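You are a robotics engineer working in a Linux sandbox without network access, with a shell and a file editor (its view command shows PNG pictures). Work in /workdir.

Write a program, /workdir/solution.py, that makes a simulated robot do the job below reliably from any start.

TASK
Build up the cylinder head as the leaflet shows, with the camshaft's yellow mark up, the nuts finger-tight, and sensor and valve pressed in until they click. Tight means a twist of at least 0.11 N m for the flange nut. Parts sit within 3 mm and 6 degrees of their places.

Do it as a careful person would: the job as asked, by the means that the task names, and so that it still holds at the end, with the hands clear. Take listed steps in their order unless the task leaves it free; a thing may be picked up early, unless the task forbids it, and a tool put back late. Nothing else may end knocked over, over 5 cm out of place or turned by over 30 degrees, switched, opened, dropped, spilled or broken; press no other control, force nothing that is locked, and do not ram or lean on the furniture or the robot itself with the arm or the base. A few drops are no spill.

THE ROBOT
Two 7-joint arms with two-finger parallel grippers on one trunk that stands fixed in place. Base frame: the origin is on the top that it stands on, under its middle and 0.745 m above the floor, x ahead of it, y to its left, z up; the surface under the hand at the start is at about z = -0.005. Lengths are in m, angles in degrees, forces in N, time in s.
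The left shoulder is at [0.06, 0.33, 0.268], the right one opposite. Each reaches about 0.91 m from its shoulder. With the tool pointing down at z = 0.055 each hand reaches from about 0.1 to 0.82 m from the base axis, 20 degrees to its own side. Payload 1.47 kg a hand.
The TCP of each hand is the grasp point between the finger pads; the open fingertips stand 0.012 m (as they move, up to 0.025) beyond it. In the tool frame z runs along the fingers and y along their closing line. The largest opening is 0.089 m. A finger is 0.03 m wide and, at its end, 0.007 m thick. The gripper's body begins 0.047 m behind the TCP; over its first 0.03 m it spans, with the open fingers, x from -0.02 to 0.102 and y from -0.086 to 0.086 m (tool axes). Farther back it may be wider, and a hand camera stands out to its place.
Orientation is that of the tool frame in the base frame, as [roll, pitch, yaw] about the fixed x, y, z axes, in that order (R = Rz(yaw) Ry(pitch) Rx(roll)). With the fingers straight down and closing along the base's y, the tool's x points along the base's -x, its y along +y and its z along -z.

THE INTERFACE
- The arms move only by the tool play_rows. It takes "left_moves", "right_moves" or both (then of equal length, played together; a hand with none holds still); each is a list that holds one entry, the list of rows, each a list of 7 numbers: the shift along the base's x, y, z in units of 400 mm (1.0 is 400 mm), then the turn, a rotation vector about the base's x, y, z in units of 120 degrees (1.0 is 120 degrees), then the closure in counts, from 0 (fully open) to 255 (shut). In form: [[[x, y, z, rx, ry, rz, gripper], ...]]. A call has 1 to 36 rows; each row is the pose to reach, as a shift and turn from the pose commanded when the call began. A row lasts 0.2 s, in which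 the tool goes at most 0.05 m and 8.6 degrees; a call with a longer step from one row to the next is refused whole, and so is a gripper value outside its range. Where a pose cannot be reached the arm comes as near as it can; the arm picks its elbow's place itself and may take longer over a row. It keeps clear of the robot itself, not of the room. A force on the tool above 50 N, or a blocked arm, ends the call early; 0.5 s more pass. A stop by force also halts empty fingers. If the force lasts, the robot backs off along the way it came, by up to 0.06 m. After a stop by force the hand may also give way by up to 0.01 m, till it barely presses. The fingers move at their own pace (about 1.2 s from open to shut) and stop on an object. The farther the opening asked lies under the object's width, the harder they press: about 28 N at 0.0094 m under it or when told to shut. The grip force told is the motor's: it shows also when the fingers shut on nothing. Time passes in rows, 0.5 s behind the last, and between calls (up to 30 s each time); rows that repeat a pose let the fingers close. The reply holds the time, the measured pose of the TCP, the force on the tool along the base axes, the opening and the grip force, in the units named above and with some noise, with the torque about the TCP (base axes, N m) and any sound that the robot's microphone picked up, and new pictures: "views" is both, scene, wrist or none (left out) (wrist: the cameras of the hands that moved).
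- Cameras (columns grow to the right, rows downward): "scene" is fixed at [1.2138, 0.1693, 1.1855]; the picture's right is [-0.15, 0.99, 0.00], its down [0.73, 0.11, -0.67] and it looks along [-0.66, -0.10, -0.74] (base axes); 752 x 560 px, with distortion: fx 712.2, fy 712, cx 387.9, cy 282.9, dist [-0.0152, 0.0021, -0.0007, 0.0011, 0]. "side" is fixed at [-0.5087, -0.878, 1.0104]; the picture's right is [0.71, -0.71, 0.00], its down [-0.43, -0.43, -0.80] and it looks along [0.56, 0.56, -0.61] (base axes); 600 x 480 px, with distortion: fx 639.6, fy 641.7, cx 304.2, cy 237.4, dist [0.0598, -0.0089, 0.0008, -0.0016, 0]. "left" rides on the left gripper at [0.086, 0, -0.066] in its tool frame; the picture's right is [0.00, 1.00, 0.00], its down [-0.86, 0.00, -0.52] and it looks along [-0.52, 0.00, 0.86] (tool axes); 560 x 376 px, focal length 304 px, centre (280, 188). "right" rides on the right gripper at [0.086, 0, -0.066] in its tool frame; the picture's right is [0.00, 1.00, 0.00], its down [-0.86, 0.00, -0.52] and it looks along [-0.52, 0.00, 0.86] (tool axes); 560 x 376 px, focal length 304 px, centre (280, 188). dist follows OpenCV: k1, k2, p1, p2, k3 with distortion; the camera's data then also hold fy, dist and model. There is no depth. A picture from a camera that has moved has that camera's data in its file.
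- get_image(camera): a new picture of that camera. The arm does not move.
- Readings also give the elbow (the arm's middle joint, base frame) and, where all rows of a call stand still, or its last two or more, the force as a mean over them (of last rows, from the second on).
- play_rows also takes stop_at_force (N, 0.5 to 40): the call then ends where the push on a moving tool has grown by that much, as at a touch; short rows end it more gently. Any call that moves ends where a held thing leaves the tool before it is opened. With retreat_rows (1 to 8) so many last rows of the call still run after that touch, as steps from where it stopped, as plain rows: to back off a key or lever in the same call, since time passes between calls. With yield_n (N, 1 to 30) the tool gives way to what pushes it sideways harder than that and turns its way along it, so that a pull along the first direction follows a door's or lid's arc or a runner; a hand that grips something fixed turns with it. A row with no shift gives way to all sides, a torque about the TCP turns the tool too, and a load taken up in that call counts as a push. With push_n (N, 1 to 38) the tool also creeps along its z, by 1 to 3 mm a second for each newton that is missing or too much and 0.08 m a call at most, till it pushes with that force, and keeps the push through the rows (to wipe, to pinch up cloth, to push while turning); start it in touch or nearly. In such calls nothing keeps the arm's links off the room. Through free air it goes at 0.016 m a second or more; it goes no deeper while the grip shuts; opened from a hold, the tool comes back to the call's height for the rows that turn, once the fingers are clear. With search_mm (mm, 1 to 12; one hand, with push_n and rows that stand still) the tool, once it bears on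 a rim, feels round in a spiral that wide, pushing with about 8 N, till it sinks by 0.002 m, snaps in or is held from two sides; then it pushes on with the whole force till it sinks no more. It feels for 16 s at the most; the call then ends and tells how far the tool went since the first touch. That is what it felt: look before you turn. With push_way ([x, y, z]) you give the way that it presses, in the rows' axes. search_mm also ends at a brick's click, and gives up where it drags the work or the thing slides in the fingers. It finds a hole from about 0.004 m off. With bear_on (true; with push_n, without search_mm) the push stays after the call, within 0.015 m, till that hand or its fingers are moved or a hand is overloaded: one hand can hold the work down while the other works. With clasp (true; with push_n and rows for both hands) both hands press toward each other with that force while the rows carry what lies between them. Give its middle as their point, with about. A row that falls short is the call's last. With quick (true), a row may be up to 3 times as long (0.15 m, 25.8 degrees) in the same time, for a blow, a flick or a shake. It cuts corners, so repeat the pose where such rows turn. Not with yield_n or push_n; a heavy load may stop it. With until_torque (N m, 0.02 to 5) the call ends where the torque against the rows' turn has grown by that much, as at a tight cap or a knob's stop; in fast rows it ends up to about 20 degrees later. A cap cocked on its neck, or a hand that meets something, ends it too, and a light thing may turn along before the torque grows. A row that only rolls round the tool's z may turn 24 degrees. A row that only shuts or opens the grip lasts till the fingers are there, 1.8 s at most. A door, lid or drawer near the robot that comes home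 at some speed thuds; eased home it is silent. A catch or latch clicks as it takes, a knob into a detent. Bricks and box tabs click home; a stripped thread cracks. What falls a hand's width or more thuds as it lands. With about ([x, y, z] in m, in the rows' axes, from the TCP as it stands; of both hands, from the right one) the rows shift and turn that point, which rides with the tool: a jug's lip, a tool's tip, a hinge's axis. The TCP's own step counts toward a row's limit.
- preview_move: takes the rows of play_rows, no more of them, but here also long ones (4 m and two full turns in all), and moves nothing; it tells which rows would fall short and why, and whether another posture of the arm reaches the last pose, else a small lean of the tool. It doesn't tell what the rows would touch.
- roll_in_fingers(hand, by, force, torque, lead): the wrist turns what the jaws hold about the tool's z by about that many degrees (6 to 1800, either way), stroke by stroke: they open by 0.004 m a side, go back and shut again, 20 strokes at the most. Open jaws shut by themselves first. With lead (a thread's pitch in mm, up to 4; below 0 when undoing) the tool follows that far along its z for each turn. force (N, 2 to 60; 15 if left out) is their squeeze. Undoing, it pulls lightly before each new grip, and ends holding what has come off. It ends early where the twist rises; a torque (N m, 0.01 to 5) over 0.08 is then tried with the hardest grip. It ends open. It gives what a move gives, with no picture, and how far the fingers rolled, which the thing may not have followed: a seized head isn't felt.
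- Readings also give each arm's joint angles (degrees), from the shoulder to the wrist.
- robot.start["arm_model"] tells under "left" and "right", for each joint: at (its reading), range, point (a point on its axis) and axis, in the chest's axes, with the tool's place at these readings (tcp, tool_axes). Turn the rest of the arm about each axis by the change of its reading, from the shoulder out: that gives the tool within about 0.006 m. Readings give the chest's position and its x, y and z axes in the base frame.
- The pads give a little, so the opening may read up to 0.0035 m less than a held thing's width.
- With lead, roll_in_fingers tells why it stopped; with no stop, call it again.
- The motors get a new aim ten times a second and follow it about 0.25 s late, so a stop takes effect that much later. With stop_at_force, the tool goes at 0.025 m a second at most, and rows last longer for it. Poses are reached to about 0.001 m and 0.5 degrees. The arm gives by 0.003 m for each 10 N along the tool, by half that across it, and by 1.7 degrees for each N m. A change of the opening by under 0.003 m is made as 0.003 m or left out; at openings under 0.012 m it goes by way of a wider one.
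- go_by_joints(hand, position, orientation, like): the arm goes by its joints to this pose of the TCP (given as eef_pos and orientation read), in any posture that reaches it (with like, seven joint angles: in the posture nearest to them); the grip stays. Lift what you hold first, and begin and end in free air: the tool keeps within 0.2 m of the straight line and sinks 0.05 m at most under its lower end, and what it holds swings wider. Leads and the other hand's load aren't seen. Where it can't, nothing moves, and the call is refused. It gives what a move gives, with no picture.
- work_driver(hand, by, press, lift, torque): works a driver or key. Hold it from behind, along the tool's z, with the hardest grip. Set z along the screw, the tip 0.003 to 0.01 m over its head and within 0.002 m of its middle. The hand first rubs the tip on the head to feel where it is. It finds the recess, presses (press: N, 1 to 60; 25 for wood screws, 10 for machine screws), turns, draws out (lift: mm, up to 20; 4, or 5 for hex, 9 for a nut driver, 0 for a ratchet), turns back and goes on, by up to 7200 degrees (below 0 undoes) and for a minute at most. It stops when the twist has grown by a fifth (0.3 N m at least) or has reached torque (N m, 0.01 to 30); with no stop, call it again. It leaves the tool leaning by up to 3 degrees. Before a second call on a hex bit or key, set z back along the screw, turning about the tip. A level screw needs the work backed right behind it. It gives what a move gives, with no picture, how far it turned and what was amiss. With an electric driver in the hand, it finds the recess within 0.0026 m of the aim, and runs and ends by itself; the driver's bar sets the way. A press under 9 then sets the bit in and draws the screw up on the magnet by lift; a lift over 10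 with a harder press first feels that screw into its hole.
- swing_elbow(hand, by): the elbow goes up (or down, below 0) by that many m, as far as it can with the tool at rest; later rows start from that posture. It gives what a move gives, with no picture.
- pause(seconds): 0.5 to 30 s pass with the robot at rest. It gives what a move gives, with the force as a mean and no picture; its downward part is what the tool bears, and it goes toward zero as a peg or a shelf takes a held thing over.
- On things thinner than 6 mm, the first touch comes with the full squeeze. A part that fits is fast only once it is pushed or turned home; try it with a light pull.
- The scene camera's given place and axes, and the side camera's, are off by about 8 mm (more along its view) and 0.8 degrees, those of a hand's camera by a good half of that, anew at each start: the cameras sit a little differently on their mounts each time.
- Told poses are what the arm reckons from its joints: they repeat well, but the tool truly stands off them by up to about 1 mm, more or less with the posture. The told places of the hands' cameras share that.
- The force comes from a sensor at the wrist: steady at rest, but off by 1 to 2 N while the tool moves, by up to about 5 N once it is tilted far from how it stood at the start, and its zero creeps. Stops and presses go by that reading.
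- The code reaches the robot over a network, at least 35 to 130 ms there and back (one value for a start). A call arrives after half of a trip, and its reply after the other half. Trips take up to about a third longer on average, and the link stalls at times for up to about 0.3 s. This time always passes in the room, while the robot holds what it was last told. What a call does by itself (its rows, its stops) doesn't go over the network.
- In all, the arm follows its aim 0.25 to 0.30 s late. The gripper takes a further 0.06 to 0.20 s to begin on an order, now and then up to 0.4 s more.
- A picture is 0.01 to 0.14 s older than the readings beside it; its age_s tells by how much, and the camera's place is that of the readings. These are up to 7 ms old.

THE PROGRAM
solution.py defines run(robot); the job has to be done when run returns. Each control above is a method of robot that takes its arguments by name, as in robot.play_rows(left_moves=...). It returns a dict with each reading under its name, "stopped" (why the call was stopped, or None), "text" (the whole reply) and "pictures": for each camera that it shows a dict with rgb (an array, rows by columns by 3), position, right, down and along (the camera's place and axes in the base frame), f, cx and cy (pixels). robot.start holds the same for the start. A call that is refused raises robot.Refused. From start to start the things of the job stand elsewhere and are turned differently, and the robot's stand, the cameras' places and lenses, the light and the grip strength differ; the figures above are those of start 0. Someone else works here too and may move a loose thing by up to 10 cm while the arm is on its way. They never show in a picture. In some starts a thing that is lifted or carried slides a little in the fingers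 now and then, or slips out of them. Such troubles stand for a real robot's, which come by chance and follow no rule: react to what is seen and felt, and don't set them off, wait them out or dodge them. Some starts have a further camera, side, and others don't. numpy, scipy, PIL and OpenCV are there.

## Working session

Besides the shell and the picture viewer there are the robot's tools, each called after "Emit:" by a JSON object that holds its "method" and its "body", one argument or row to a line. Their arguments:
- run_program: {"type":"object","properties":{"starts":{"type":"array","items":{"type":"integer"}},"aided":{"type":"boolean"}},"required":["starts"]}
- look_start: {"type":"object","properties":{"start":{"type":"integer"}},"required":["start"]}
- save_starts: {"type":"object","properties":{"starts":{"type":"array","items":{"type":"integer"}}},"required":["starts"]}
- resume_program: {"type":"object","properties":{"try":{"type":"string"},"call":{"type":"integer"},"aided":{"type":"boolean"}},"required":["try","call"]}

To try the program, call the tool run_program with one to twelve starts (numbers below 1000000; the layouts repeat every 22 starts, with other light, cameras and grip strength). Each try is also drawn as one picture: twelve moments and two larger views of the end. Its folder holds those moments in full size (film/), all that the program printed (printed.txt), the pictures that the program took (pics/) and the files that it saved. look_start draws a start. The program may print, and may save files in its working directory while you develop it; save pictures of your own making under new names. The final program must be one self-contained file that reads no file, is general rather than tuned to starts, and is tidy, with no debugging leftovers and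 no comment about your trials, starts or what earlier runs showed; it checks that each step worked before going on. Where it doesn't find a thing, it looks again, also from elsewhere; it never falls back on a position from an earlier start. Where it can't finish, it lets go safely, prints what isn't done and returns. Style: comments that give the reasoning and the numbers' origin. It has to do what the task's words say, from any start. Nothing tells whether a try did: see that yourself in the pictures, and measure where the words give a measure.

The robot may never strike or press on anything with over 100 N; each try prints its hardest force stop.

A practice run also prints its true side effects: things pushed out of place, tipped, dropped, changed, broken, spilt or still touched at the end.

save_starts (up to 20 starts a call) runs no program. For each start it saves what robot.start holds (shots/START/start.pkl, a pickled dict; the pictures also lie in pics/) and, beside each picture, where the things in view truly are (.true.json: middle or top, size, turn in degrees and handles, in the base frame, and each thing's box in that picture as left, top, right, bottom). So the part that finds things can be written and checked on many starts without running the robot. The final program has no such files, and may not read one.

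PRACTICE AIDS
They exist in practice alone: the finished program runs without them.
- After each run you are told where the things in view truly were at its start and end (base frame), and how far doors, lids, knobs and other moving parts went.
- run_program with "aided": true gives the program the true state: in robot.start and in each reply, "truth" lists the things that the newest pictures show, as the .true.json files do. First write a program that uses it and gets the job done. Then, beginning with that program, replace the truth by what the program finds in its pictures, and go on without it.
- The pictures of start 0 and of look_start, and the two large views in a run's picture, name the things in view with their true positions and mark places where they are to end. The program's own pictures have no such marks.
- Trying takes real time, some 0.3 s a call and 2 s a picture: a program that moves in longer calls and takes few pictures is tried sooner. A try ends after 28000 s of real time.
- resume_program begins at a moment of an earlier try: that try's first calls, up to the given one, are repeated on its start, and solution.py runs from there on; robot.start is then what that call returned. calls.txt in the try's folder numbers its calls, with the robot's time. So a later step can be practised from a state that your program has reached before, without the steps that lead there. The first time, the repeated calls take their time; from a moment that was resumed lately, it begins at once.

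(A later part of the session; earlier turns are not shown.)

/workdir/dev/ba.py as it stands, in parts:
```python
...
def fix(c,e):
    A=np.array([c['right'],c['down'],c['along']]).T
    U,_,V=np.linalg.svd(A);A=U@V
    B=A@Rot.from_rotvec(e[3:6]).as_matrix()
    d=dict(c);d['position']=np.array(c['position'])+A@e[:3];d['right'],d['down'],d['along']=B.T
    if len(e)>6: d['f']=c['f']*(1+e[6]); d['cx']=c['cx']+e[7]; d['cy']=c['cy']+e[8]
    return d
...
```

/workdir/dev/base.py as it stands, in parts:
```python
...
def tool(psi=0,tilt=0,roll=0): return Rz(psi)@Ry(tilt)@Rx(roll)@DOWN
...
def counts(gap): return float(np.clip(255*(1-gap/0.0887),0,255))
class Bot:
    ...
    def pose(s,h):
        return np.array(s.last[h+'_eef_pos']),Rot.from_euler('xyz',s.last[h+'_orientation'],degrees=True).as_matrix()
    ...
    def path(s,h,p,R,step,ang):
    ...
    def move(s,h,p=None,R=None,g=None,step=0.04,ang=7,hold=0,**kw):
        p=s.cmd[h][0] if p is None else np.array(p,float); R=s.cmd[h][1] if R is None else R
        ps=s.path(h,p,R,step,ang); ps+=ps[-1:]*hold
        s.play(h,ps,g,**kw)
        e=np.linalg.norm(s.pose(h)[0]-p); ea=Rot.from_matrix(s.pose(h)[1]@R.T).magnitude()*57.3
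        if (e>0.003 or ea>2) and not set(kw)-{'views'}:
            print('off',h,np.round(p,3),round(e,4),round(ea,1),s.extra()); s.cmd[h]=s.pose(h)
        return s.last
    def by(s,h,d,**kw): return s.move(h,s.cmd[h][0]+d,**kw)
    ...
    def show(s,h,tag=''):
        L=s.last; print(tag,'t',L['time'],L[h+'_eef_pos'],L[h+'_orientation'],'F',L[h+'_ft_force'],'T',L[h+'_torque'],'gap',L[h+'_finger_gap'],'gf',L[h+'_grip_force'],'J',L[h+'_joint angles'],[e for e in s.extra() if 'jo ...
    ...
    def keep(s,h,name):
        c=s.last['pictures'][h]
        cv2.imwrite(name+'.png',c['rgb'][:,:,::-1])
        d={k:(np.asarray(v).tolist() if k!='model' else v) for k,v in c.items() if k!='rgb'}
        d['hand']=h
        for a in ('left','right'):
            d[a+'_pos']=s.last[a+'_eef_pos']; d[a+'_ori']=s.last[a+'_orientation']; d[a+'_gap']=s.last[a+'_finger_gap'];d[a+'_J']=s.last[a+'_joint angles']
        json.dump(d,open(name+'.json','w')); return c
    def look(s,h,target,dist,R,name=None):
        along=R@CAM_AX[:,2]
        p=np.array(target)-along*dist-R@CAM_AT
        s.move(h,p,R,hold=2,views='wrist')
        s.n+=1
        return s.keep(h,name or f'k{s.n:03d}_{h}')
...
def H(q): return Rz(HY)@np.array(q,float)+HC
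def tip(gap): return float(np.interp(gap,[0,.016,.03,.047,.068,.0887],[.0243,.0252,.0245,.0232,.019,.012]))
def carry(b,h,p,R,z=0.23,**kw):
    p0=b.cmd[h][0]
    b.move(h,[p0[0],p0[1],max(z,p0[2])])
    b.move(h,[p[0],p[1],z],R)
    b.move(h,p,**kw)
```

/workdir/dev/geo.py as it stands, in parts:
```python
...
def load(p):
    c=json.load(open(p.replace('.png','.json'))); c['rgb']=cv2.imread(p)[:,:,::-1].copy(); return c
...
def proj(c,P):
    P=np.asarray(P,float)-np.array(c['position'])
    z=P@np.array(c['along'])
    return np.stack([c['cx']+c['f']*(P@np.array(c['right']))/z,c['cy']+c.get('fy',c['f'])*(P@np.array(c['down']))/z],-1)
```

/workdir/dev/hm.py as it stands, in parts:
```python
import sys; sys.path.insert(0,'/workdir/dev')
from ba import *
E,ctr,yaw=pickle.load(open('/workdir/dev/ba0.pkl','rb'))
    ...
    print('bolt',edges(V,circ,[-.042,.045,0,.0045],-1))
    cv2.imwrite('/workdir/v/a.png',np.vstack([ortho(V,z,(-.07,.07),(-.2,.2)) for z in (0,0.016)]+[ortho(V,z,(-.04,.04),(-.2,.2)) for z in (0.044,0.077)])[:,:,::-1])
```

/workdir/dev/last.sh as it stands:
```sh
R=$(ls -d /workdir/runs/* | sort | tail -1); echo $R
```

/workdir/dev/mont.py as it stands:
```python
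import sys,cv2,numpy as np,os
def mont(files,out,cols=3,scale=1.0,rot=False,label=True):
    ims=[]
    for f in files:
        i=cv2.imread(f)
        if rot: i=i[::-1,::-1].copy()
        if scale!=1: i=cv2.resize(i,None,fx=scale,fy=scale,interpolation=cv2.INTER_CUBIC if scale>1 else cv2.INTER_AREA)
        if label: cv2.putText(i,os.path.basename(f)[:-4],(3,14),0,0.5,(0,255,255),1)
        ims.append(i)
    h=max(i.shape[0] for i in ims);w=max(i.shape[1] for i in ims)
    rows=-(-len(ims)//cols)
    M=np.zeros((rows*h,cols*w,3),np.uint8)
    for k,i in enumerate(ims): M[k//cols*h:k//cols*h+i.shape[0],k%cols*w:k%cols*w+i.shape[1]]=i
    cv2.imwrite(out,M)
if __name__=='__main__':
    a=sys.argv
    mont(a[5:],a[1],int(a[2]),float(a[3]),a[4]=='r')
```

Emit:
{"method": "resume_program", "body": {
  "try": "runs/006_start0",
  "call": 36
}}

```text
start 0: the program ran to its end; ended at 117 s after 17 calls; force stops 0; side effects: vg tappet7 is still touched; picture: runs/007_start0/film.png
truly, at the start (base frame, m): exhaust tappet middle [0.234, 0.34, 0.008], turned -69.0 degrees; inlet tappet middle [0.353, 0.438, 0.008], turned -10.0 degrees; inlet tappet middle [0.509, 0.204, 0.008], turned 87.0 degrees; exhaust tappet middle [0.29, 0.315, 0.008], turned 175.0 degrees; exhaust tappet middle [0.259, 0.554, 0.008], turned -17.0 degrees; inlet tappet middle [0.538, 0.354, 0.008], turned 62.0 degrees; inlet tappet middle [0.244, 0.266, 0.008], turned 120.0 degrees; exhaust tappet middle [0.243, 0.401, 0.008], turned -116.0 degrees; camshaft middle [0.108, 0.014, 0.034], turned -96.0 degrees; bearing cap middle [0.505, -0.094, 0.008], turned 160.0 degrees; bearing cap middle [0.176, -0.196, 0.008], turned 164.0 degrees; bearing cap middle [0.241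, -0.265, 0.008], turned -153.0 degrees; flange nut middle [0.439, -0.03, 0.001], turned -34.0 degrees; flange nut middle [0.352, -0.484, 0.001], turned -48.0 degrees; flange nut middle [0.17, -0.403, 0.001], turned 45.0 degrees; flange nut middle [0.299, -0.314, 0.001], turned -20.0 degrees
truly, at the end (base frame, m): exhaust tappet middle [0.234, 0.34, 0.008], turned -69.0 degrees; inlet tappet middle [0.303, -0.105, 0.106], turned -13.0 degrees; inlet tappet middle [0.305, -0.069, 0.106], turned 84.0 degrees; exhaust tappet middle [0.29, 0.315, 0.008], turned 175.0 degrees; exhaust tappet middle [0.259, 0.554, 0.008], turned -17.0 degrees; inlet tappet middle [0.538, 0.354, 0.008], turned 62.0 degrees; inlet tappet middle [0.31, 0.061, 0.125], turned -61.0 degrees; exhaust tappet middle [0.243, 0.401, 0.008], turned -116.0 degrees; camshaft middle [0.108, 0.014, 0.034], turned -96.0 degrees; bearing cap middle [0.505, -0.094, 0.008], turned 160.0 degrees; bearing cap middle [0.176, -0.196, 0.008], turned 164.0 degrees; bearing cap middle [0.241, -0.265, 0.008], turned -153.0 degrees; flange nut middle [0.439, -0.03, 0.001], turned -34.0 degrees; flange nut middle [0.352, -0.484, 0.001], turned -48.0 degrees; flange nut middle [0.17, -0.403, 0.001], turned 45.0 degrees; flange nut middle [0.299, -0.314, 0.001], turned -20.0 degrees
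.2, -92.5] F [0.5, 0.1, -0.1] T [-0.01, 0.07, 0.0] gap 0.0296 gf 27.6 J [129.8, -56.0, -72.5, 139.7, -55.0, 74.4, -2.5] []
stopped stopped in row 2 (left hand): it sank and bears again, or is held from two sides; the commanded pose is now the measured one
search t 94.7 [0.3108, 0.0609, 0.134] [-179.9, 0.6, -92.5] F [0.5, 0.5, 1.0] T [-0.04, 0.07, 0.0] gap 0.0296 gf 27.7 J [130.2, -54.1, -75.0, 140.8, -55.8, 71.8, -2.5] ['the left tool went since the first touch: [-0.0012, 0.0027, -0.016]', 'stopped in row 2 (left hand): it sank and bears again, or is held from two sides; the commanded pose is now the measured one']
out t 96.2 [0.3104, 0.0612, 0.1536] [180.0, 0.6, -92.5] F [0.8, 0.5, 0.0] T [-0.07, 0.13, 0.0] gap 0.0296 gf 27.8 J [129.0, -53.9, -71.7, 139.6, -53.2, 74.2, -3.4] []
near (-0.0015, 0.001) t 97.3 [0.3091, 0.0618, 0.1514] [-179.9, 0.1, -92.5] F [0.5, 0.7, 0.1] T [-0.11, 0.07, 0.0] gap 0.0296 gf 27.2 J [128.4, -54.3, -71.7, 140.4, -53.7, 73.4, -3.2] []
stopped stopped in row 2 (left hand): it sank and bears again, or is held from two sides; the commanded pose is now the measured one
search t 105.4 [0.3105, 0.062, 0.1339] [-179.9, -1.1, -92.6] F [1.3, 1.1, 1.4] T [-0.08, 0.1, 0.0] gap 0.0296 gf 28.2 J [127.6, -53.4, -74.4, 142.3, -55.3, 69.1, -3.7] ['the left tool went since the first touch: [0.0002, 0.001, -0.0001]', 'stopped in row 2 (left hand): it sank and bears again, or is held from two sides; the commanded pose is now the measured one']
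out t 106.9 [0.3106, 0.0624, 0.1543] [180.0, -1.2, -92.6] F [0.7, 0.4, 0.0] T [-0.06, 0.11, 0.0] gap 0.0296 gf 27.7 J [126.4, -53.5, -70.9, 141.0, -52.6, 71.6, -4.7] []
near (0.002, 0.002) t 108.0 [0.313, 0.0627, 0.151] [179.8, -0.2, -92.6] F [0.3, 0.3, 0.1] T [-0.05, 0.04, 0.0] gap 0.0296 gf 27.9 J [127.4, -52.6, -71.9, 140.2, -52.4, 71.8, -5.0] []
stopped stopped in row 2 (left hand): it sank and bears again, or is held from two sides; the commanded pose is now the measured one
search t 114.6 [0.3108, 0.0619, 0.1339] [179.9, -1.0, -92.6] F [0.3, 0.3, 1.6] T [0.0, 0.05, 0.0] gap 0.0296 gf 27.5 J [127.2, -51.7, -74.4, 142.3, -54.0, 67.8, -4.7] ['the left tool went since the first touch: [-0.0025, -0.0002, -0.016]', 'stopped in row 2 (left hand): it sank and bears again, or is held from two sides; the commanded pose is now the measured one']
out t 116.1 [0.3105, 0.0622, 0.1536] [179.9, -1.0, -92.6] F [0.7, 0.0, -0.3] T [-0.01, 0.1, -0.01] gap 0.0296 gf 27.8 J [125.9, -51.8, -70.9, 141.0, -51.4, 70.4, -5.6] []
```

```bash
cd /workdir; R=$(sh dev/last.sh); echo $R; sed 's/J \[[^]]*\]//' $R/printed.txt | cut -c1-900
```

```text
/workdir/runs/007_start0
{'stopped': None, 'text': "left hand would fall short: row 2, 3, 4 (row 2: the arm would meet the robot's body; short by 0.061 m and 0.0 degrees; no clear posture reaches the last pose from here)", 'left hand would fall short': "row 2, 3, 4 (row 2: the arm would meet the robot's body; short by 0.061 m and 0.0 degrees; no clear posture reaches the last pose from here)", 'pictures': {}}
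near (0, 0) t 75.9 [0.311, 0.0612, 0.1511] [-179.6, 0.0, -92.4] F [0.4, 0.3, -0.2] T [-0.05, 0.06, 0.0] gap 0.0296 gf 28.2  []
stopped stopped in row 2 (left hand): it sank and bears again, or is held from two sides; the commanded pose is now the measured one
search t 79.2 [0.3109, 0.0618, 0.1341] [179.8, -0.3, -92.4] F [0.3, 0.6, 1.0] T [-0.06, 0.09, 0.0] gap 0.0296 gf 27.9  ['the left tool went since the first touch: [0.0002, 0.0006, -0.0141]', 'stopped in row 2 (left hand): it sank and bears again, or is held from two sides; the commanded pose is now the measured one']
out t 80.7 [0.3106, 0.0622, 0.1537] [179.8, -0.3, -92.4] F [0.6, 0.4, -0.3] T [-0.07, 0.08, -0.01] gap 0.0296 gf 27.8  []
near (0.001, 0) t 81.8 [0.312, 0.0606, 0.1514] [-179.7, -0.2, -92.4] F [0.7, 0.1, 0.0] T [-0.01, 0.11, 0.0] gap 0.0296 gf 27.6  []
stopped stopped in row 2 (left hand): it sank and bears again, or is held from two sides; the commanded pose is now the measured one
search t 85.2 [0.3107, 0.0618, 0.1341] [179.9, -0.2, -92.5] F [0.7, 0.0, 1.2] T [0.01, 0.09, 0.0] gap 0.0296 gf 27.6  ['the left tool went since the first touch: [-0.0007, 0.0013, -0.015]', 'stopped in row 2 (left hand): it sank and bears again, or is held from two sides; the commanded pose is now the measured one']
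out t 86.7 [0.3105, 0.062, 0.154] [179.9, -0.3, -92.4] F [0.6, 0.1, -0.2] T [-0.01, 0.09, 0.0] gap 0.0296 gf 27.8  []
near (0, -0.0015) t 87.8 [0.3117, 0.0587, 0.1504] [179.9, -0.2, -92.5] F [0.5, 0.1, -0.1] T [-0.01, 0.07, 0.0] gap 0.0296 gf 27.6  []
stopped stopped in row 2 (left hand): it sank and bears again, or is held from two sides; the commanded pose is now the measured one
search t 94.7 [0.3108, 0.0609, 0.134] [-179.9, 0.6, -92.5] F [0.5, 0.5, 1.0] T [-0.04, 0.07, 0.0] gap 0.0296 gf 27.7  ['the left tool went since the first touch: [-0.0012, 0.0027, -0.016]', 'stopped in row 2 (left hand): it sank and bears again, or is held from two sides; the commanded pose is now the measured one']
out t 96.2 [0.3104, 0.0612, 0.1536] [180.0, 0.6, -92.5] F [0.8, 0.5, 0.0] T [-0.07, 0.13, 0.0] gap 0.0296 gf 27.8  []
near (-0.0015, 0.001) t 97.3 [0.3091, 0.0618, 0.1514] [-179.9, 0.1, -92.5] F [0.5, 0.7, 0.1] T [-0.11, 0.07, 0.0] gap 0.0296 gf 27.2  []
stopped stopped in row 2 (left hand): it sank and bears again, or is held from two sides; the commanded pose is now the measured one
search t 105.4 [0.3105, 0.062, 0.1339] [-179.9, -1.1, -92.6] F [1.3, 1.1, 1.4] T [-0.08, 0.1, 0.0] gap 0.0296 gf 28.2  ['the left tool went since the first touch: [0.0002, 0.001, -0.0001]', 'stopped in row 2 (left hand): it sank and bears again, or is held from two sides; the commanded pose is now the measured one']
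out t 106.9 [0.3106, 0.0624, 0.1543] [180.0, -1.2, -92.6] F [0.7, 0.4, 0.0] T [-0.06, 0.11, 0.0] gap 0.0296 gf 27.7  []
near (0.002, 0.002) t 108.0 [0.313, 0.0627, 0.151] [179.8, -0.2, -92.6] F [0.3, 0.3, 0.1] T [-0.05, 0.04, 0.0] gap 0.0296 gf 27.9  []
stopped stopped in row 2 (left hand): it sank and bears again, or is held from two sides; the commanded pose is now the measured one
search t 114.6 [0.3108, 0.0619, 0.1339] [179.9, -1.0, -92.6] F [0.3, 0.3, 1.6] T [0.0, 0.05, 0.0] gap 0.0296 gf 27.5  ['the left tool went since the first touch: [-0.0025, -0.0002, -0.016]', 'stopped in row 2 (left hand): it sank and bears again, or is held from two sides; the commanded pose is now the measured one']
out t 116.1 [0.3105, 0.0622, 0.1536] [179.9, -1.0, -92.6] F [0.7, 0.0, -0.3] T [-0.01, 0.1, -0.01] gap 0.0296 gf 27.8  []
```

```bash
cd /workdir
cat > /tmp/g.py <<'E'
import sys; sys.path.insert(0,'/workdir/dev')
from hm import *
out=[]
for k in (23,24,26):
    c=fix(load(f'/workdir/runs/005_start0/k0{k}_right.png'),E['right'])
    X,Z=np.meshgrid(np.arange(-.13,.13,.0005),np.arange(.24,-.04,-.0005))
    uv=proj(c,np.stack([X+.35,0*X+.15,Z+.25],-1)).astype(np.float32)
    I=cv2.remap(c['rgb'],uv[...,0],uv[...,1],cv2.INTER_CUBIC); I=(255*(I/255.)**0.6).astype(np.uint8)
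    J=I.copy()
    for i in range(0,560,40): cv2.line(J,(0,i),(520,i),(0,255,255),1); cv2.putText(J,str(240-i//2),(0,i+10),0,.4,(255,0,0))
    for j in range(20,520,40): cv2.line(J,(j,0),(j,560),(0,255,255),1); cv2.putText(J,str(j//2-130),(j,555),0,.4,(255,0,0))
    out.append(cv2.addWeighted(I,.5,J,.5,0))
top=np.hstack(out)
o2=[]
for f,h,c0,yaw,r in (('039_left','left',None,0,.014),('034_left','left',None,0,.014),('037_left','left',None,0,.010),):
    c=fix(load(f'/workdir/runs/003_start0/pics/{f}.png'),E[h])
    a,b_={'039_left':((559-212,375-222),(559-305,375-158)),'034_left':((559-237,375-207),(559-294,375-160)),'037_left':((559-328,375-224),(559-272,375-247))}[f]
    A=onz(c,a,-.005+r);B=onz(c,b_,-.005+r);m=(A+B)/2;d=(B-A)/np.linalg.norm(B-A);n=np.array([-d[1],d[0],0]);print(f,m,np.degrees(np.arctan2(d[1],d[0])))
    U,W=np.meshgrid(np.arange(-.0433,.0433,1/6000)[:520],np.arange(-.025,.025,1/6000))
    uv=proj(c,m+U[...,None]*d+W[...,None]*n).astype(np.float32)
    I=cv2.remap(c['rgb'],uv[...,0],uv[...,1],cv2.INTER_CUBIC); I=(255*(I/255.)**0.6).astype(np.uint8);J=I.copy()
    for j in range(20,520,30): cv2.line(J,(j,0),(j,560),(0,255,255),1)
    for i in range(0,300,30): cv2.line(J,(0,i),(520,i),(0,255,255),1)
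    o2.append(cv2.addWeighted(I,.7,J,.3,0))
cv2.imwrite('/workdir/v/a.png',np.vstack([top,np.hstack(o2)])[:,:,::-1])
E
python3 /tmp/g.py
```

```text
039_left [0.2781 0.4859 0.009 ] -52.231426354695806
034_left [0.2786 0.4871 0.009 ] -50.47268958514731
037_left [0.2219 0.1864 0.005 ] 117.38186604743518
```

View /workdir/v/a.png

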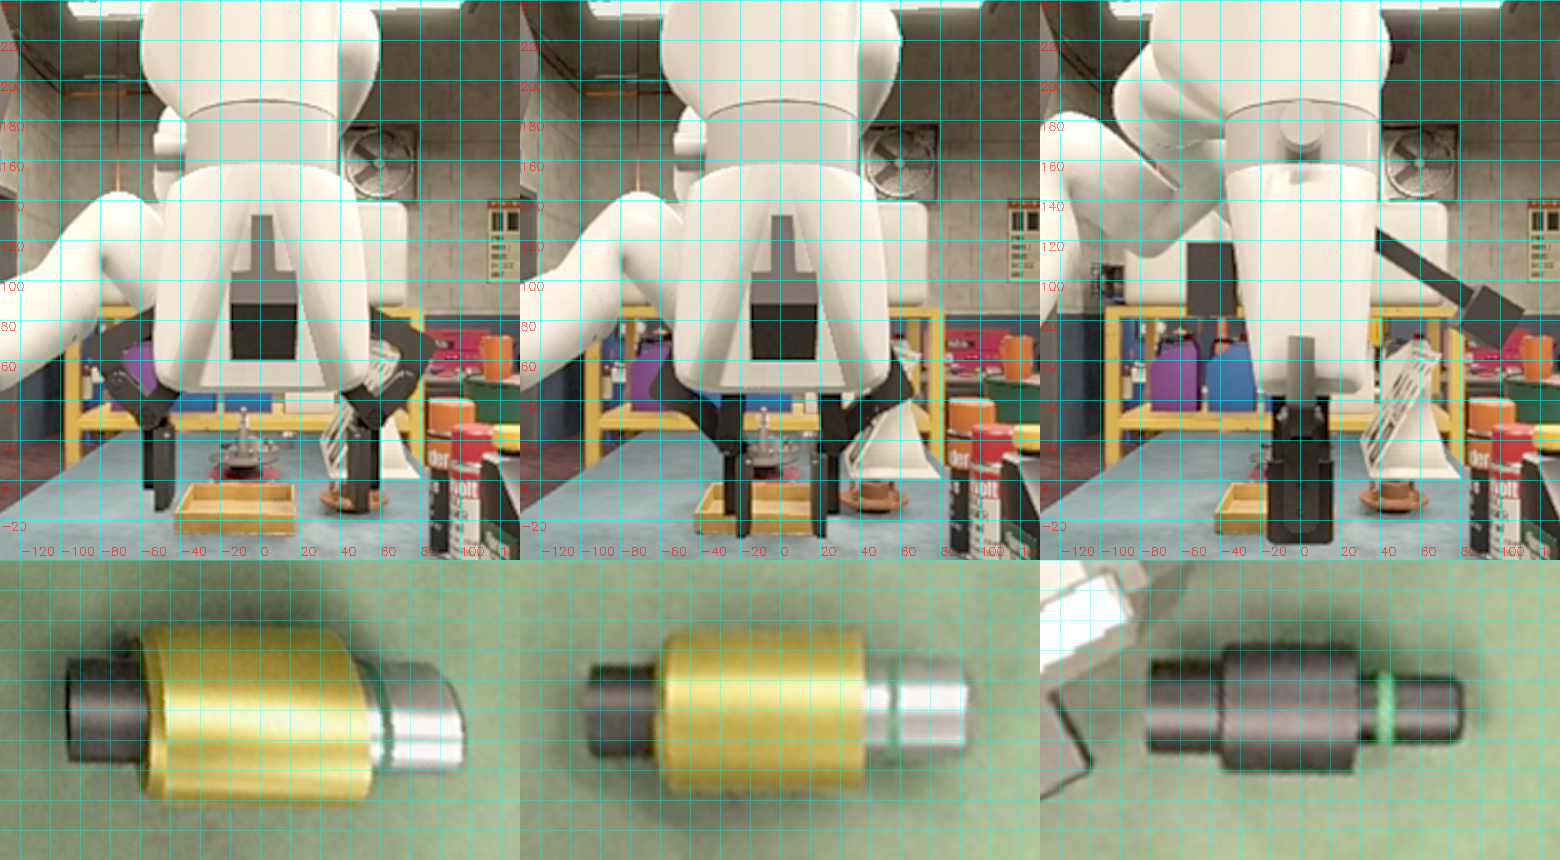

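```bash
cd /workdir
cat > dev/x5.py <<'E'
def run(robot):
    b=Bot(robot); h='left'
    b.move('right',[0.3,-0.35,0.38],tool(-90))
    inl=[(0.353,0.438),(0.509,0.204),(0.244,0.266),(0.538,0.354)]
    exh=[(0.234,0.34),(0.29,0.315),(0.259,0.554),(0.243,0.401)]
    jobs=[(inl[0],-.101,.03,90,0),(inl[1],-.065,.03,90,0),(inl[3],.065,.03,0,-20),(inl[2],.101,.03,90,0),(exh[2],-.137,.026,90,0),(exh[3],-.03,.026,90,0),(exh[1],.03,.026,90,0),(exh[0],.137,.026,90,0)]
    for k,(p,y,d,psi,tilt) in enumerate(jobs):
        R=tool(psi,tilt)
        g=np.array([*p,TZ+0.016])
        b.g[h]=counts(d+0.016)
        P=g-R[:,2]*tip(d)
        b.move(h,[*b.cmd[h][0][:2],0.25]); b.move(h,[*(P-R[:,2]*.2)[:2],0.25],R)
        b.move(h,P-R[:,2]*0.03,hold=1)
        b.move(h,P,stop_at_force=5)
        b.move(h,g=255,hold=1); b.show(h,'grip')
        b.move(h,P-R[:,2]*.2)
        R=tool(90+HY,tilt)
        t=H([0,y,0.014+0.016])-R[:,2]*tip(d)
        carry(b,h,t+[0,0,0.003],R,hold=1); b.show(h,'near')
        b.move(h,hold=1,push_n=6,search_mm=4,push_way=[0,0,-1]); b.show(h,f'in (rim at {t[2]:.4f})')
        b.move(h,g=counts(d+0.012),hold=2)
        b.by(h,[0,0,0.04])
        if k==3: b.last=robot.swing_elbow(hand=h,by=0.2); b.show(h,'elbow')
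    b.move(h,[0.3,0.1,0.25])
    b.last=robot.swing_elbow(hand=h,by=0.2); b.show(h,'elbow')
    b.look(h,H([0,0,0.02]),0.25,tool(0),'all')
    a=np.array([0.1045,0.9945,0]); mid=np.array([0.108,0.014,0.034])-0.0095*a
    R=tool(84)
    b.g[h]=counts(0.05)
    P=mid+a*0.030+[0,0,0.015]
    carry(b,h,P+[0,0,.06],R,hold=3,views='wrist'); b.keep(h,'cam0'); b.show(h,'above')
    b.move(h,P,stop_at_force=5,hold=1); b.show(h,'down')
    b.move(h,g=255,hold=3); b.show(h,'grip')
    b.by(h,[0,0,.05],step=0.01,hold=4,views='both'); b.keep(h,'cam1'); b.show(h,'lifted')
    b.move(h,[*P[:2],0.23],step=0.02,hold=3); b.show(h,'up')
    T=H([0,0.03,0.042+0.015])
    b.move(h,[*T[:2],0.23],tool(90+HY),step=0.02,hold=3,views='both'); b.keep(h,'cam2'); b.show(h,'over')
E
cat dev/base.py dev/x5.py > solution.py
cat > dev/pr.sh <<'E'
R=$(ls -d /workdir/runs/* | sort | tail -1); echo $R
grep -v '^stopped stopped' $R/printed.txt | sed -e 's/J \[[^]]*\]//' -e 's/; the commanded pose[^"]*//g' -e 's/stopped in row//g' -e 's/ hand): the force on the tool changed by as much as was asked/ TOUCH/' | cut -c1-${1:-330}
E
```

```text
(no output)
```

Emit:
{"method": "run_program", "body": {
  "starts": [0],
  "aided": true
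}}

```text
start 0: the program ran to its end; ended at 246 s after 109 calls; force stops 0; side effects: vg cam is still touched; picture: runs/008_start0/film.png
truly, at the start (base frame, m): exhaust tappet middle [0.234, 0.34, 0.008], turned -69.0 degrees; inlet tappet middle [0.353, 0.438, 0.008], turned -10.0 degrees; inlet tappet middle [0.509, 0.204, 0.008], turned 87.0 degrees; exhaust tappet middle [0.29, 0.315, 0.008], turned 175.0 degrees; exhaust tappet middle [0.259, 0.554, 0.008], turned -17.0 degrees; inlet tappet middle [0.538, 0.354, 0.008], turned 62.0 degrees; inlet tappet middle [0.244, 0.266, 0.008], turned 120.0 degrees; exhaust tappet middle [0.243, 0.401, 0.008], turned -116.0 degrees; camshaft middle [0.108, 0.014, 0.034], turned -96.0 degrees; bearing cap middle [0.505, -0.094, 0.008], turned 160.0 degrees; bearing cap middle [0.176, -0.196, 0.008], turned 164.0 degrees; bearing cap middle [0.241, -0.265, 0.008], turned -153.0 degrees; flange nut middle [0.439, -0.03, 0.001], turned -34.0 degrees; flange nut middle [0.352, -0.484, 0.001], turned -48.0 degrees; flange nut middle [0.17, -0.403, 0.001], turned 45.0 degrees; flange nut middle [0.299, -0.314, 0.001], turned -20.0 degrees
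truly, at the end (base frame, m): exhaust tappet middle [0.313, 0.133, 0.106], turned -72.0 degrees; inlet tappet middle [0.303, -0.105, 0.106], turned -11.0 degrees; inlet tappet middle [0.305, -0.069, 0.106], turned 84.0 degrees; exhaust tappet middle [0.309, 0.026, 0.106], turned 172.0 degrees; exhaust tappet middle [0.301, -0.141, 0.106], turned -16.0 degrees; inlet tappet middle [0.346, 0.198, 0.009], turned -152.0 degrees; inlet tappet middle [0.312, 0.097, 0.106], turned 118.0 degrees; exhaust tappet middle [0.306, -0.034, 0.106], turned -123.0 degrees; camshaft middle [0.304, 0.004, 0.207], turned -104.0 degrees; bearing cap middle [0.505, -0.094, 0.008], turned 160.0 degrees; bearing cap middle [0.176, -0.196, 0.008], turned 164.0 degrees; bearing cap middle [0.241, -0.265, 0.008], turned -153.0 degrees; flange nut middle [0.439, -0.03, 0.001], turned -34.0 degrees; flange nut middle [0.352, -0.484, 0.001], turned -48.0 degrees; flange nut middle [0.17, -0.403, 0.001], turned 45.0 degrees; flange nut middle [0.299, -0.314, 0.001], turned -20.0 degrees
anded pose is now the measured one
in (rim at 0.1482) t 193.1 [0.3088, 0.0272, 0.1341] [-180.0, -0.1, -92.5] F [1.0, -0.4, 1.1] T [-0.01, 0.14, 0.01] gap 0.0258 gf 28.0 J [49.2, -6.9, 1.3, 141.4, 0.3, 45.4, -42.2] ['the left tool went since the first touch: [-0.0008, 0.0009, -0.0139]', 'stopped in row 2 (left hand): it sank and bears again, or is held from two sides; the commanded pose is now the measured one']
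grip t 205.5 [0.2342, 0.3401, 0.0357] [180.0, 0.1, -89.9] F [0.8, 0.1, 0.7] T [-0.04, 0.15, 0.0] gap 0.0258 gf 28.1 J [40.8, -99.7, -87.2, 181.2, -87.1, 99.7, -47.9] []
near t 212.9 [0.314, 0.1332, 0.1508] [-179.8, 0.1, -92.5] F [0.4, 0.6, 0.1] T [-0.1, 0.06, 0.01] gap 0.0258 gf 28.1 J [96.4, -40.9, -56.1, 150.7, -38.5, 61.3, -23.5] []
stopped stopped in row 2 (left hand): it sank and bears again, or is held from two sides; the commanded pose is now the measured one
in (rim at 0.1482) t 216.5 [0.3136, 0.1322, 0.134] [179.8, 0.1, -92.6] F [0.8, 0.1, 0.8] T [0.0, 0.05, 0.01] gap 0.0258 gf 27.7 J [97.2, -38.5, -58.6, 151.9, -38.9, 57.7, -24.0] ['the left tool went since the first touch: [-0.0006, 0.0001, -0.0138]', 'stopped in row 2 (left hand): it sank and bears again, or is held from two sides; the commanded pose is now the measured one']
elbow t 222.1 [0.2999, 0.1, 0.2494] [179.8, 0.1, -92.6] F [0.3, 0.5, 0.4] T [-0.07, 0.05, 0.0] gap 0.0377 gf 0.1 J [66.8, -29.5, -19.7, 139.3, -10.1, 69.4, -39.5] ['left hand out of reach, approached as far as the arm can: row 1']
above t 232.2 [0.1104, 0.0344, 0.1089] [-179.9, 0.1, -96.2] F [0.9, 0.4, 0.6] T [-0.06, 0.13, 0.01] gap 0.0496 gf 0.1 J [77.3, -22.3, 3.3, 160.4, 1.7, 42.0, -17.1] []
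down t 235.5 [0.1103, 0.0346, 0.0491] [-179.9, 0.1, -96.2] F [1.1, 0.2, 0.3] T [-0.03, 0.16, 0.01] gap 0.0496 gf 0.0 J [76.6, -10.4, 4.2, 163.3, 1.4, 27.1, -16.8] []
grip t 237.6 [0.1105, 0.0344, 0.0492] [-179.9, 0.0, -96.2] F [1.3, -0.1, 0.5] T [-0.01, 0.12, 0.01] gap 0.0303 gf 27.9 J [76.5, -10.4, 4.2, 163.2, 1.4, 27.1, -16.7] []
lifted t 240.1 [0.1097, 0.0343, 0.0992] [-179.9, 0.2, -96.2] F [0.6, 0.3, -7.0] T [0.03, 0.09, 0.0] gap 0.0296 gf 28.3 J [78.7, -20.5, 2.0, 160.9, 0.9, 39.8, -16.3] []
up t 242.8 [0.1097, 0.0347, 0.2302] [-179.9, 0.2, -96.2] F [0.6, 0.1, -6.9] T [0.06, 0.07, 0.0] gap 0.0296 gf 28.3 J [77.7, -34.2, 2.5, 147.2, 1.4, 67.2, -17.0] []
over t 246.1 [0.3094, 0.0263, 0.2298] [180.0, 0.0, -93.0] F [-1.5, 0.9, -6.6] T [-0.04, 0.2, -0.39] gap 0.0309 gf 28.3 J [67.4, -15.2, -15.5, 131.9, -4.6, 62.9, -38.5] []
```

```bash
cd /workdir; sh dev/pr.sh | grep -E "^in|elbow|off"; R=$(sh dev/last.sh); grep elbow $R/printed.txt | cut -c100-300; tail -8 $R/calls.txt; python3 dev/mont.py v/a.png 3 1 n $R/all.png $R/cam?.png $(ls $R/pics/*scene.png | tail -2)
```

```text
in (rim at 0.1480) t 29.7 [0.3027, -0.1044, 0.134] [-179.4, -0.8, -91.5] F [0.8, 0.1, 1.0] T [-0.07, 0.05, 0.0] gap 0.0296 gf 28.2  ['the left tool went since the first touch: [-0.0004, 0.0006, 0.0002]', ' 2 (left hand): it sank and bears again, or is held from two sides
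in (rim at 0.1480) t 51.9 [0.3047, -0.0683, 0.134] [180.0, -0.2, -92.6] F [0.0, 0.2, 0.9] T [0.04, 0.03, 0.0] gap 0.0299 gf 27.9  ['the left tool went since the first touch: [-0.0006, 0.0009, -0.0141]', ' 2 (left hand): it sank and bears again, or is held from two sides
off left [0.311 0.052 0.23 ] 0.2167 56.3 ["left joints allow a turn about the tool's z of: [90.0, -340.0]", 'heard: thud', ' 6 (left hand): the held thing left the tool
in (rim at 0.1465) t 90.2 [0.3103, 0.0573, 0.1296] [-179.2, 15.1, -148.5] F [-1.2, 2.4, 6.0] T [0.0, 0.06, 0.06] gap 0.0 gf 17.9  ['the left tool went since the first touch: [-0.0006, 0.0055, -0.0067]']
off left [0.31  0.057 0.13 ] 0.0067 0.7 ["left joints allow a turn about the tool's z of: [100.0, -260.0]"]
off left [0.31  0.063 0.166] 0.0052 0.6 ["left joints allow a turn about the tool's z of: [100.0, -310.0]"]
in (rim at 0.1480) t 112.4 [0.3122, 0.0963, 0.1339] [179.7, -0.3, -92.3] F [0.6, 0.5, 0.9] T [-0.03, 0.11, 0.0] gap 0.0296 gf 28.4  ['the left tool went since the first touch: [-0.0005, 0.0, -0.014]', ' 2 (left hand): it sank and bears again, or is held from two sides
elbow t 116.5 [0.3124, 0.0962, 0.1737] [179.7, -0.3, -92.3] F [0.8, 0.3, 0.5] T [-0.05, 0.12, 0.0] gap 0.0425 gf 0.2  ['left hand out of reach, approached as far as the arm can: row 1']
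in (rim at 0.1482) t 141.4 [0.3015, -0.1408, 0.1344] [-179.4, -1.0, -92.3] F [0.6, 0.3, 1.1] T [0.0, 0.07, 0.0] gap 0.0255 gf 27.6  ['the left tool went since the first touch: [-0.0006, 0.0007, 0.0002]', ' 2 (left hand): it sank and bears again, or is held from two sides
in (rim at 0.1482) t 168.4 [0.3058, -0.0337, 0.1343] [-179.5, -0.6, -91.5] F [1.5, -0.8, 1.0] T [0.02, 0.11, 0.01] gap 0.0255 gf 27.7  ['the left tool went since the first touch: [-0.0009, 0.0007, 0.0002]', ' 2 (left hand): it sank and bears again, or is held from two sides
in (rim at 0.1482) t 193.1 [0.3088, 0.0272, 0.1341] [-180.0, -0.1, -92.5] F [1.0, -0.4, 1.1] T [-0.01, 0.14, 0.01] gap 0.0258 gf 28.0  ['the left tool went since the first touch: [-0.0008, 0.0009, -0.0139]', ' 2 (left hand): it sank and bears again, or is held from two sides
in (rim at 0.1482) t 216.5 [0.3136, 0.1322, 0.134] [179.8, 0.1, -92.6] F [0.8, 0.1, 0.8] T [0.0, 0.05, 0.01] gap 0.0258 gf 27.7  ['the left tool went since the first touch: [-0.0006, 0.0001, -0.0138]', ' 2 (left hand): it sank and bears again, or is held from two sides
elbow t 222.1 [0.2999, 0.1, 0.2494] [179.8, 0.1, -92.6] F [0.3, 0.5, 0.4] T [-0.07, 0.05, 0.0] gap 0.0377 gf 0.1  ['left hand out of reach, approached as far as the arm can: row 1']
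gap 0.0425 gf 0.2 J [48.1, -20.6, -5.3, 146.8, -1.8, 53.8, -48.1] ['left hand out of reach, approached as far as the arm can: row 1']
0.0377 gf 0.1 J [66.8, -29.5, -19.7, 139.3, -10.1, 69.4, -39.5] ['left hand out of reach, approached as far as the arm can: row 1']
102 227.1 s play_rows
103 230.1 s play_rows
104 232.2 s play_rows
105 235.5 s play_rows
106 237.6 s play_rows
107 240.1 s play_rows
108 242.8 s play_rows
109 246.1 s play_rows
```

View /workdir/v/a.png

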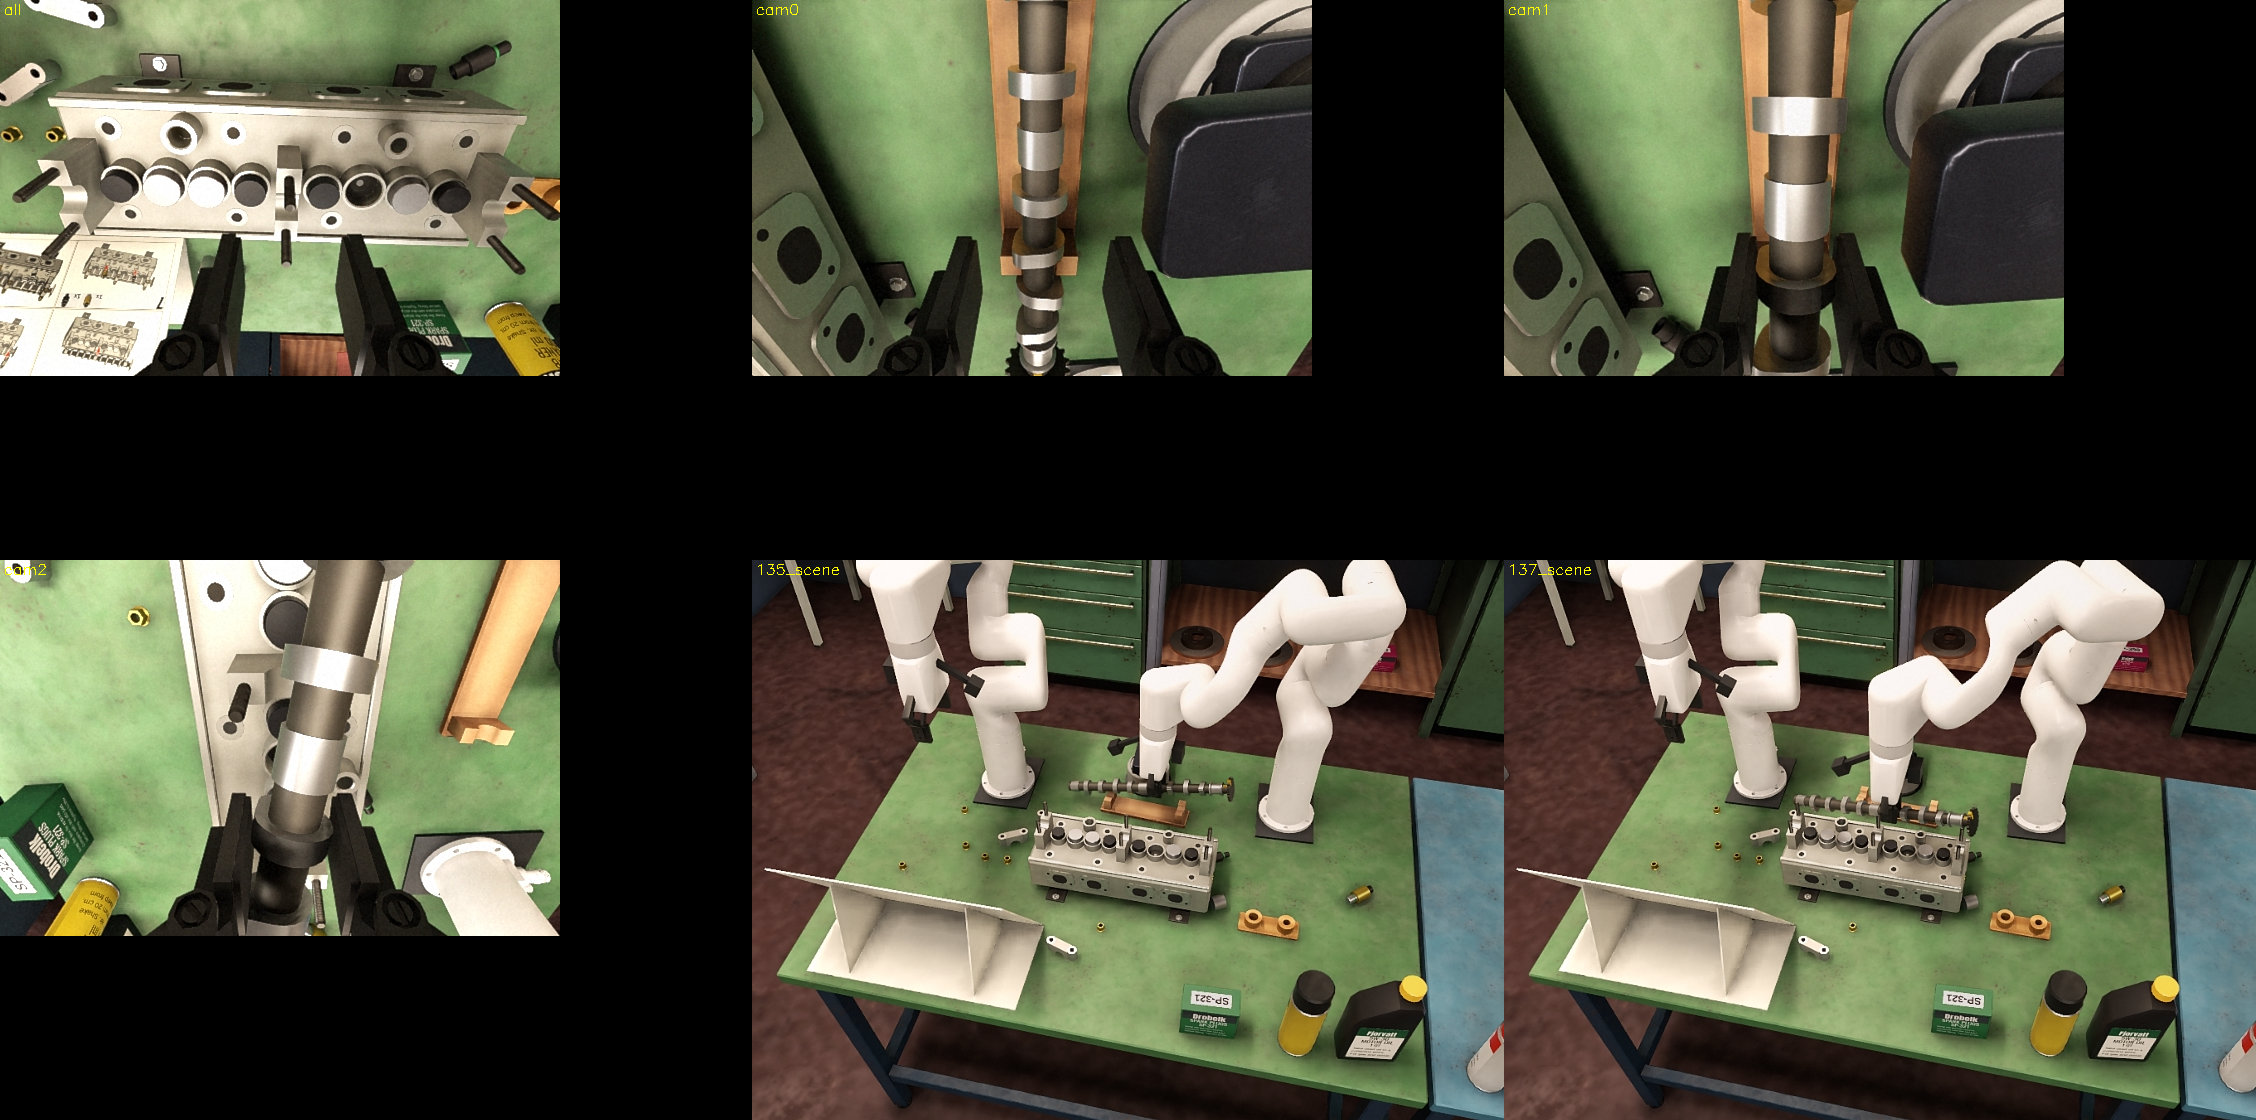

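```bash
cd /workdir; R=$(sh dev/last.sh); sed -n 7,14p $R/printed.txt | cut -c1-330; sed -n 24,38p $R/calls.txt | tr '\n' ';'; ls $R/film; python3 - <<'E'
import cv2,numpy as np,glob
R='/workdir/runs/008_start0/'
f=sorted(glob.glob(R+'pics/*side.png'))[-2:]+sorted(glob.glob(R+'pics/*scene.png'))[-2:]
print(f)
o=[cv2.resize(cv2.imread(x)[150:390,100:420] if 'side' in x else cv2.imread(x)[160:400,220:540],None,fx=2.5,fy=2.5,interpolation=cv2.INTER_CUBIC) for x in f[-4:]]
cv2.imwrite('/workdir/v/a.png',np.vstack([np.hstack(o[:2]),np.hstack(o[-2:])]))
E
```

```text
stopped stopped in row 2 (left hand): it sank and bears again, or is held from two sides; the commanded pose is now the measured one
in (rim at 0.1480) t 51.9 [0.3047, -0.0683, 0.134] [180.0, -0.2, -92.6] F [0.0, 0.2, 0.9] T [0.04, 0.03, 0.0] gap 0.0299 gf 27.9 J [58.4, 6.4, 0.0, 125.8, 0.1, 47.6, -34.3] ['the left tool went since the first touch: [-0.0006, 0.0009, -0.0141]', 'stopped in row 2 (left hand): it sank and bears again, or is held from two sides; t
grip t 65.1 [0.5297, 0.3538, 0.0339] [-179.8, 19.9, -179.8] F [0.6, 0.2, 1.1] T [-0.04, 0.11, -0.01] gap 0.0296 gf 28.0 J [135.6, -20.3, -147.4, 139.9, -59.0, 6.5, -137.2] []
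stopped stopped in row 6 (left hand): the held thing left the tool; the commanded pose is now the measured one
off left [0.311 0.052 0.23 ] 0.2167 56.3 ["left joints allow a turn about the tool's z of: [90.0, -340.0]", 'heard: thud', 'stopped in row 6 (left hand): the held thing left the tool; the commanded pose is now the measured one']
near t 72.0 [0.3104, 0.0521, 0.1495] [-179.2, 15.0, -148.6] F [0.4, 0.1, 0.5] T [-0.02, 0.07, 0.01] gap 0.0 gf 18.4 J [54.7, -13.0, 0.2, 145.6, -20.4, 47.4, -79.9] []
in (rim at 0.1465) t 90.2 [0.3103, 0.0573, 0.1296] [-179.2, 15.1, -148.5] F [-1.2, 2.4, 6.0] T [0.0, 0.06, 0.06] gap 0.0 gf 17.9 J [53.7, -11.3, 0.5, 147.8, -21.9, 43.6, -78.5] ['the left tool went since the first touch: [-0.0006, 0.0055, -0.0067]']
off left [0.31  0.057 0.13 ] 0.0067 0.7 ["left joints allow a turn about the tool's z of: [100.0, -260.0]"]
24 53.6 s play_rows;25 54.7 s play_rows;26 55.8 s play_rows;27 59.2 s play_rows;28 61.5 s play_rows;29 63.4 s play_rows;30 65.1 s play_rows;31 67.2 s play_rows;32 68.1 s play_rows;33 69.7 s play_rows;34 72.0 s play_rows;35 90.2 s play_rows;36 92.8 s play_rows;37 93.8 s play_rows;38 95.1 s play_rows;00_0s.png
01_21s.png
02_42s.png
03_54s.png
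04_72s.png
05_103s.png
06_123s.png
07_149s.png
08_178s.png
09_200s.png
10_236s.png
11_246s.png
['/workdir/runs/008_start0/pics/000_side.png', '/workdir/runs/008_start0/pics/135_scene.png', '/workdir/runs/008_start0/pics/137_scene.png']
```

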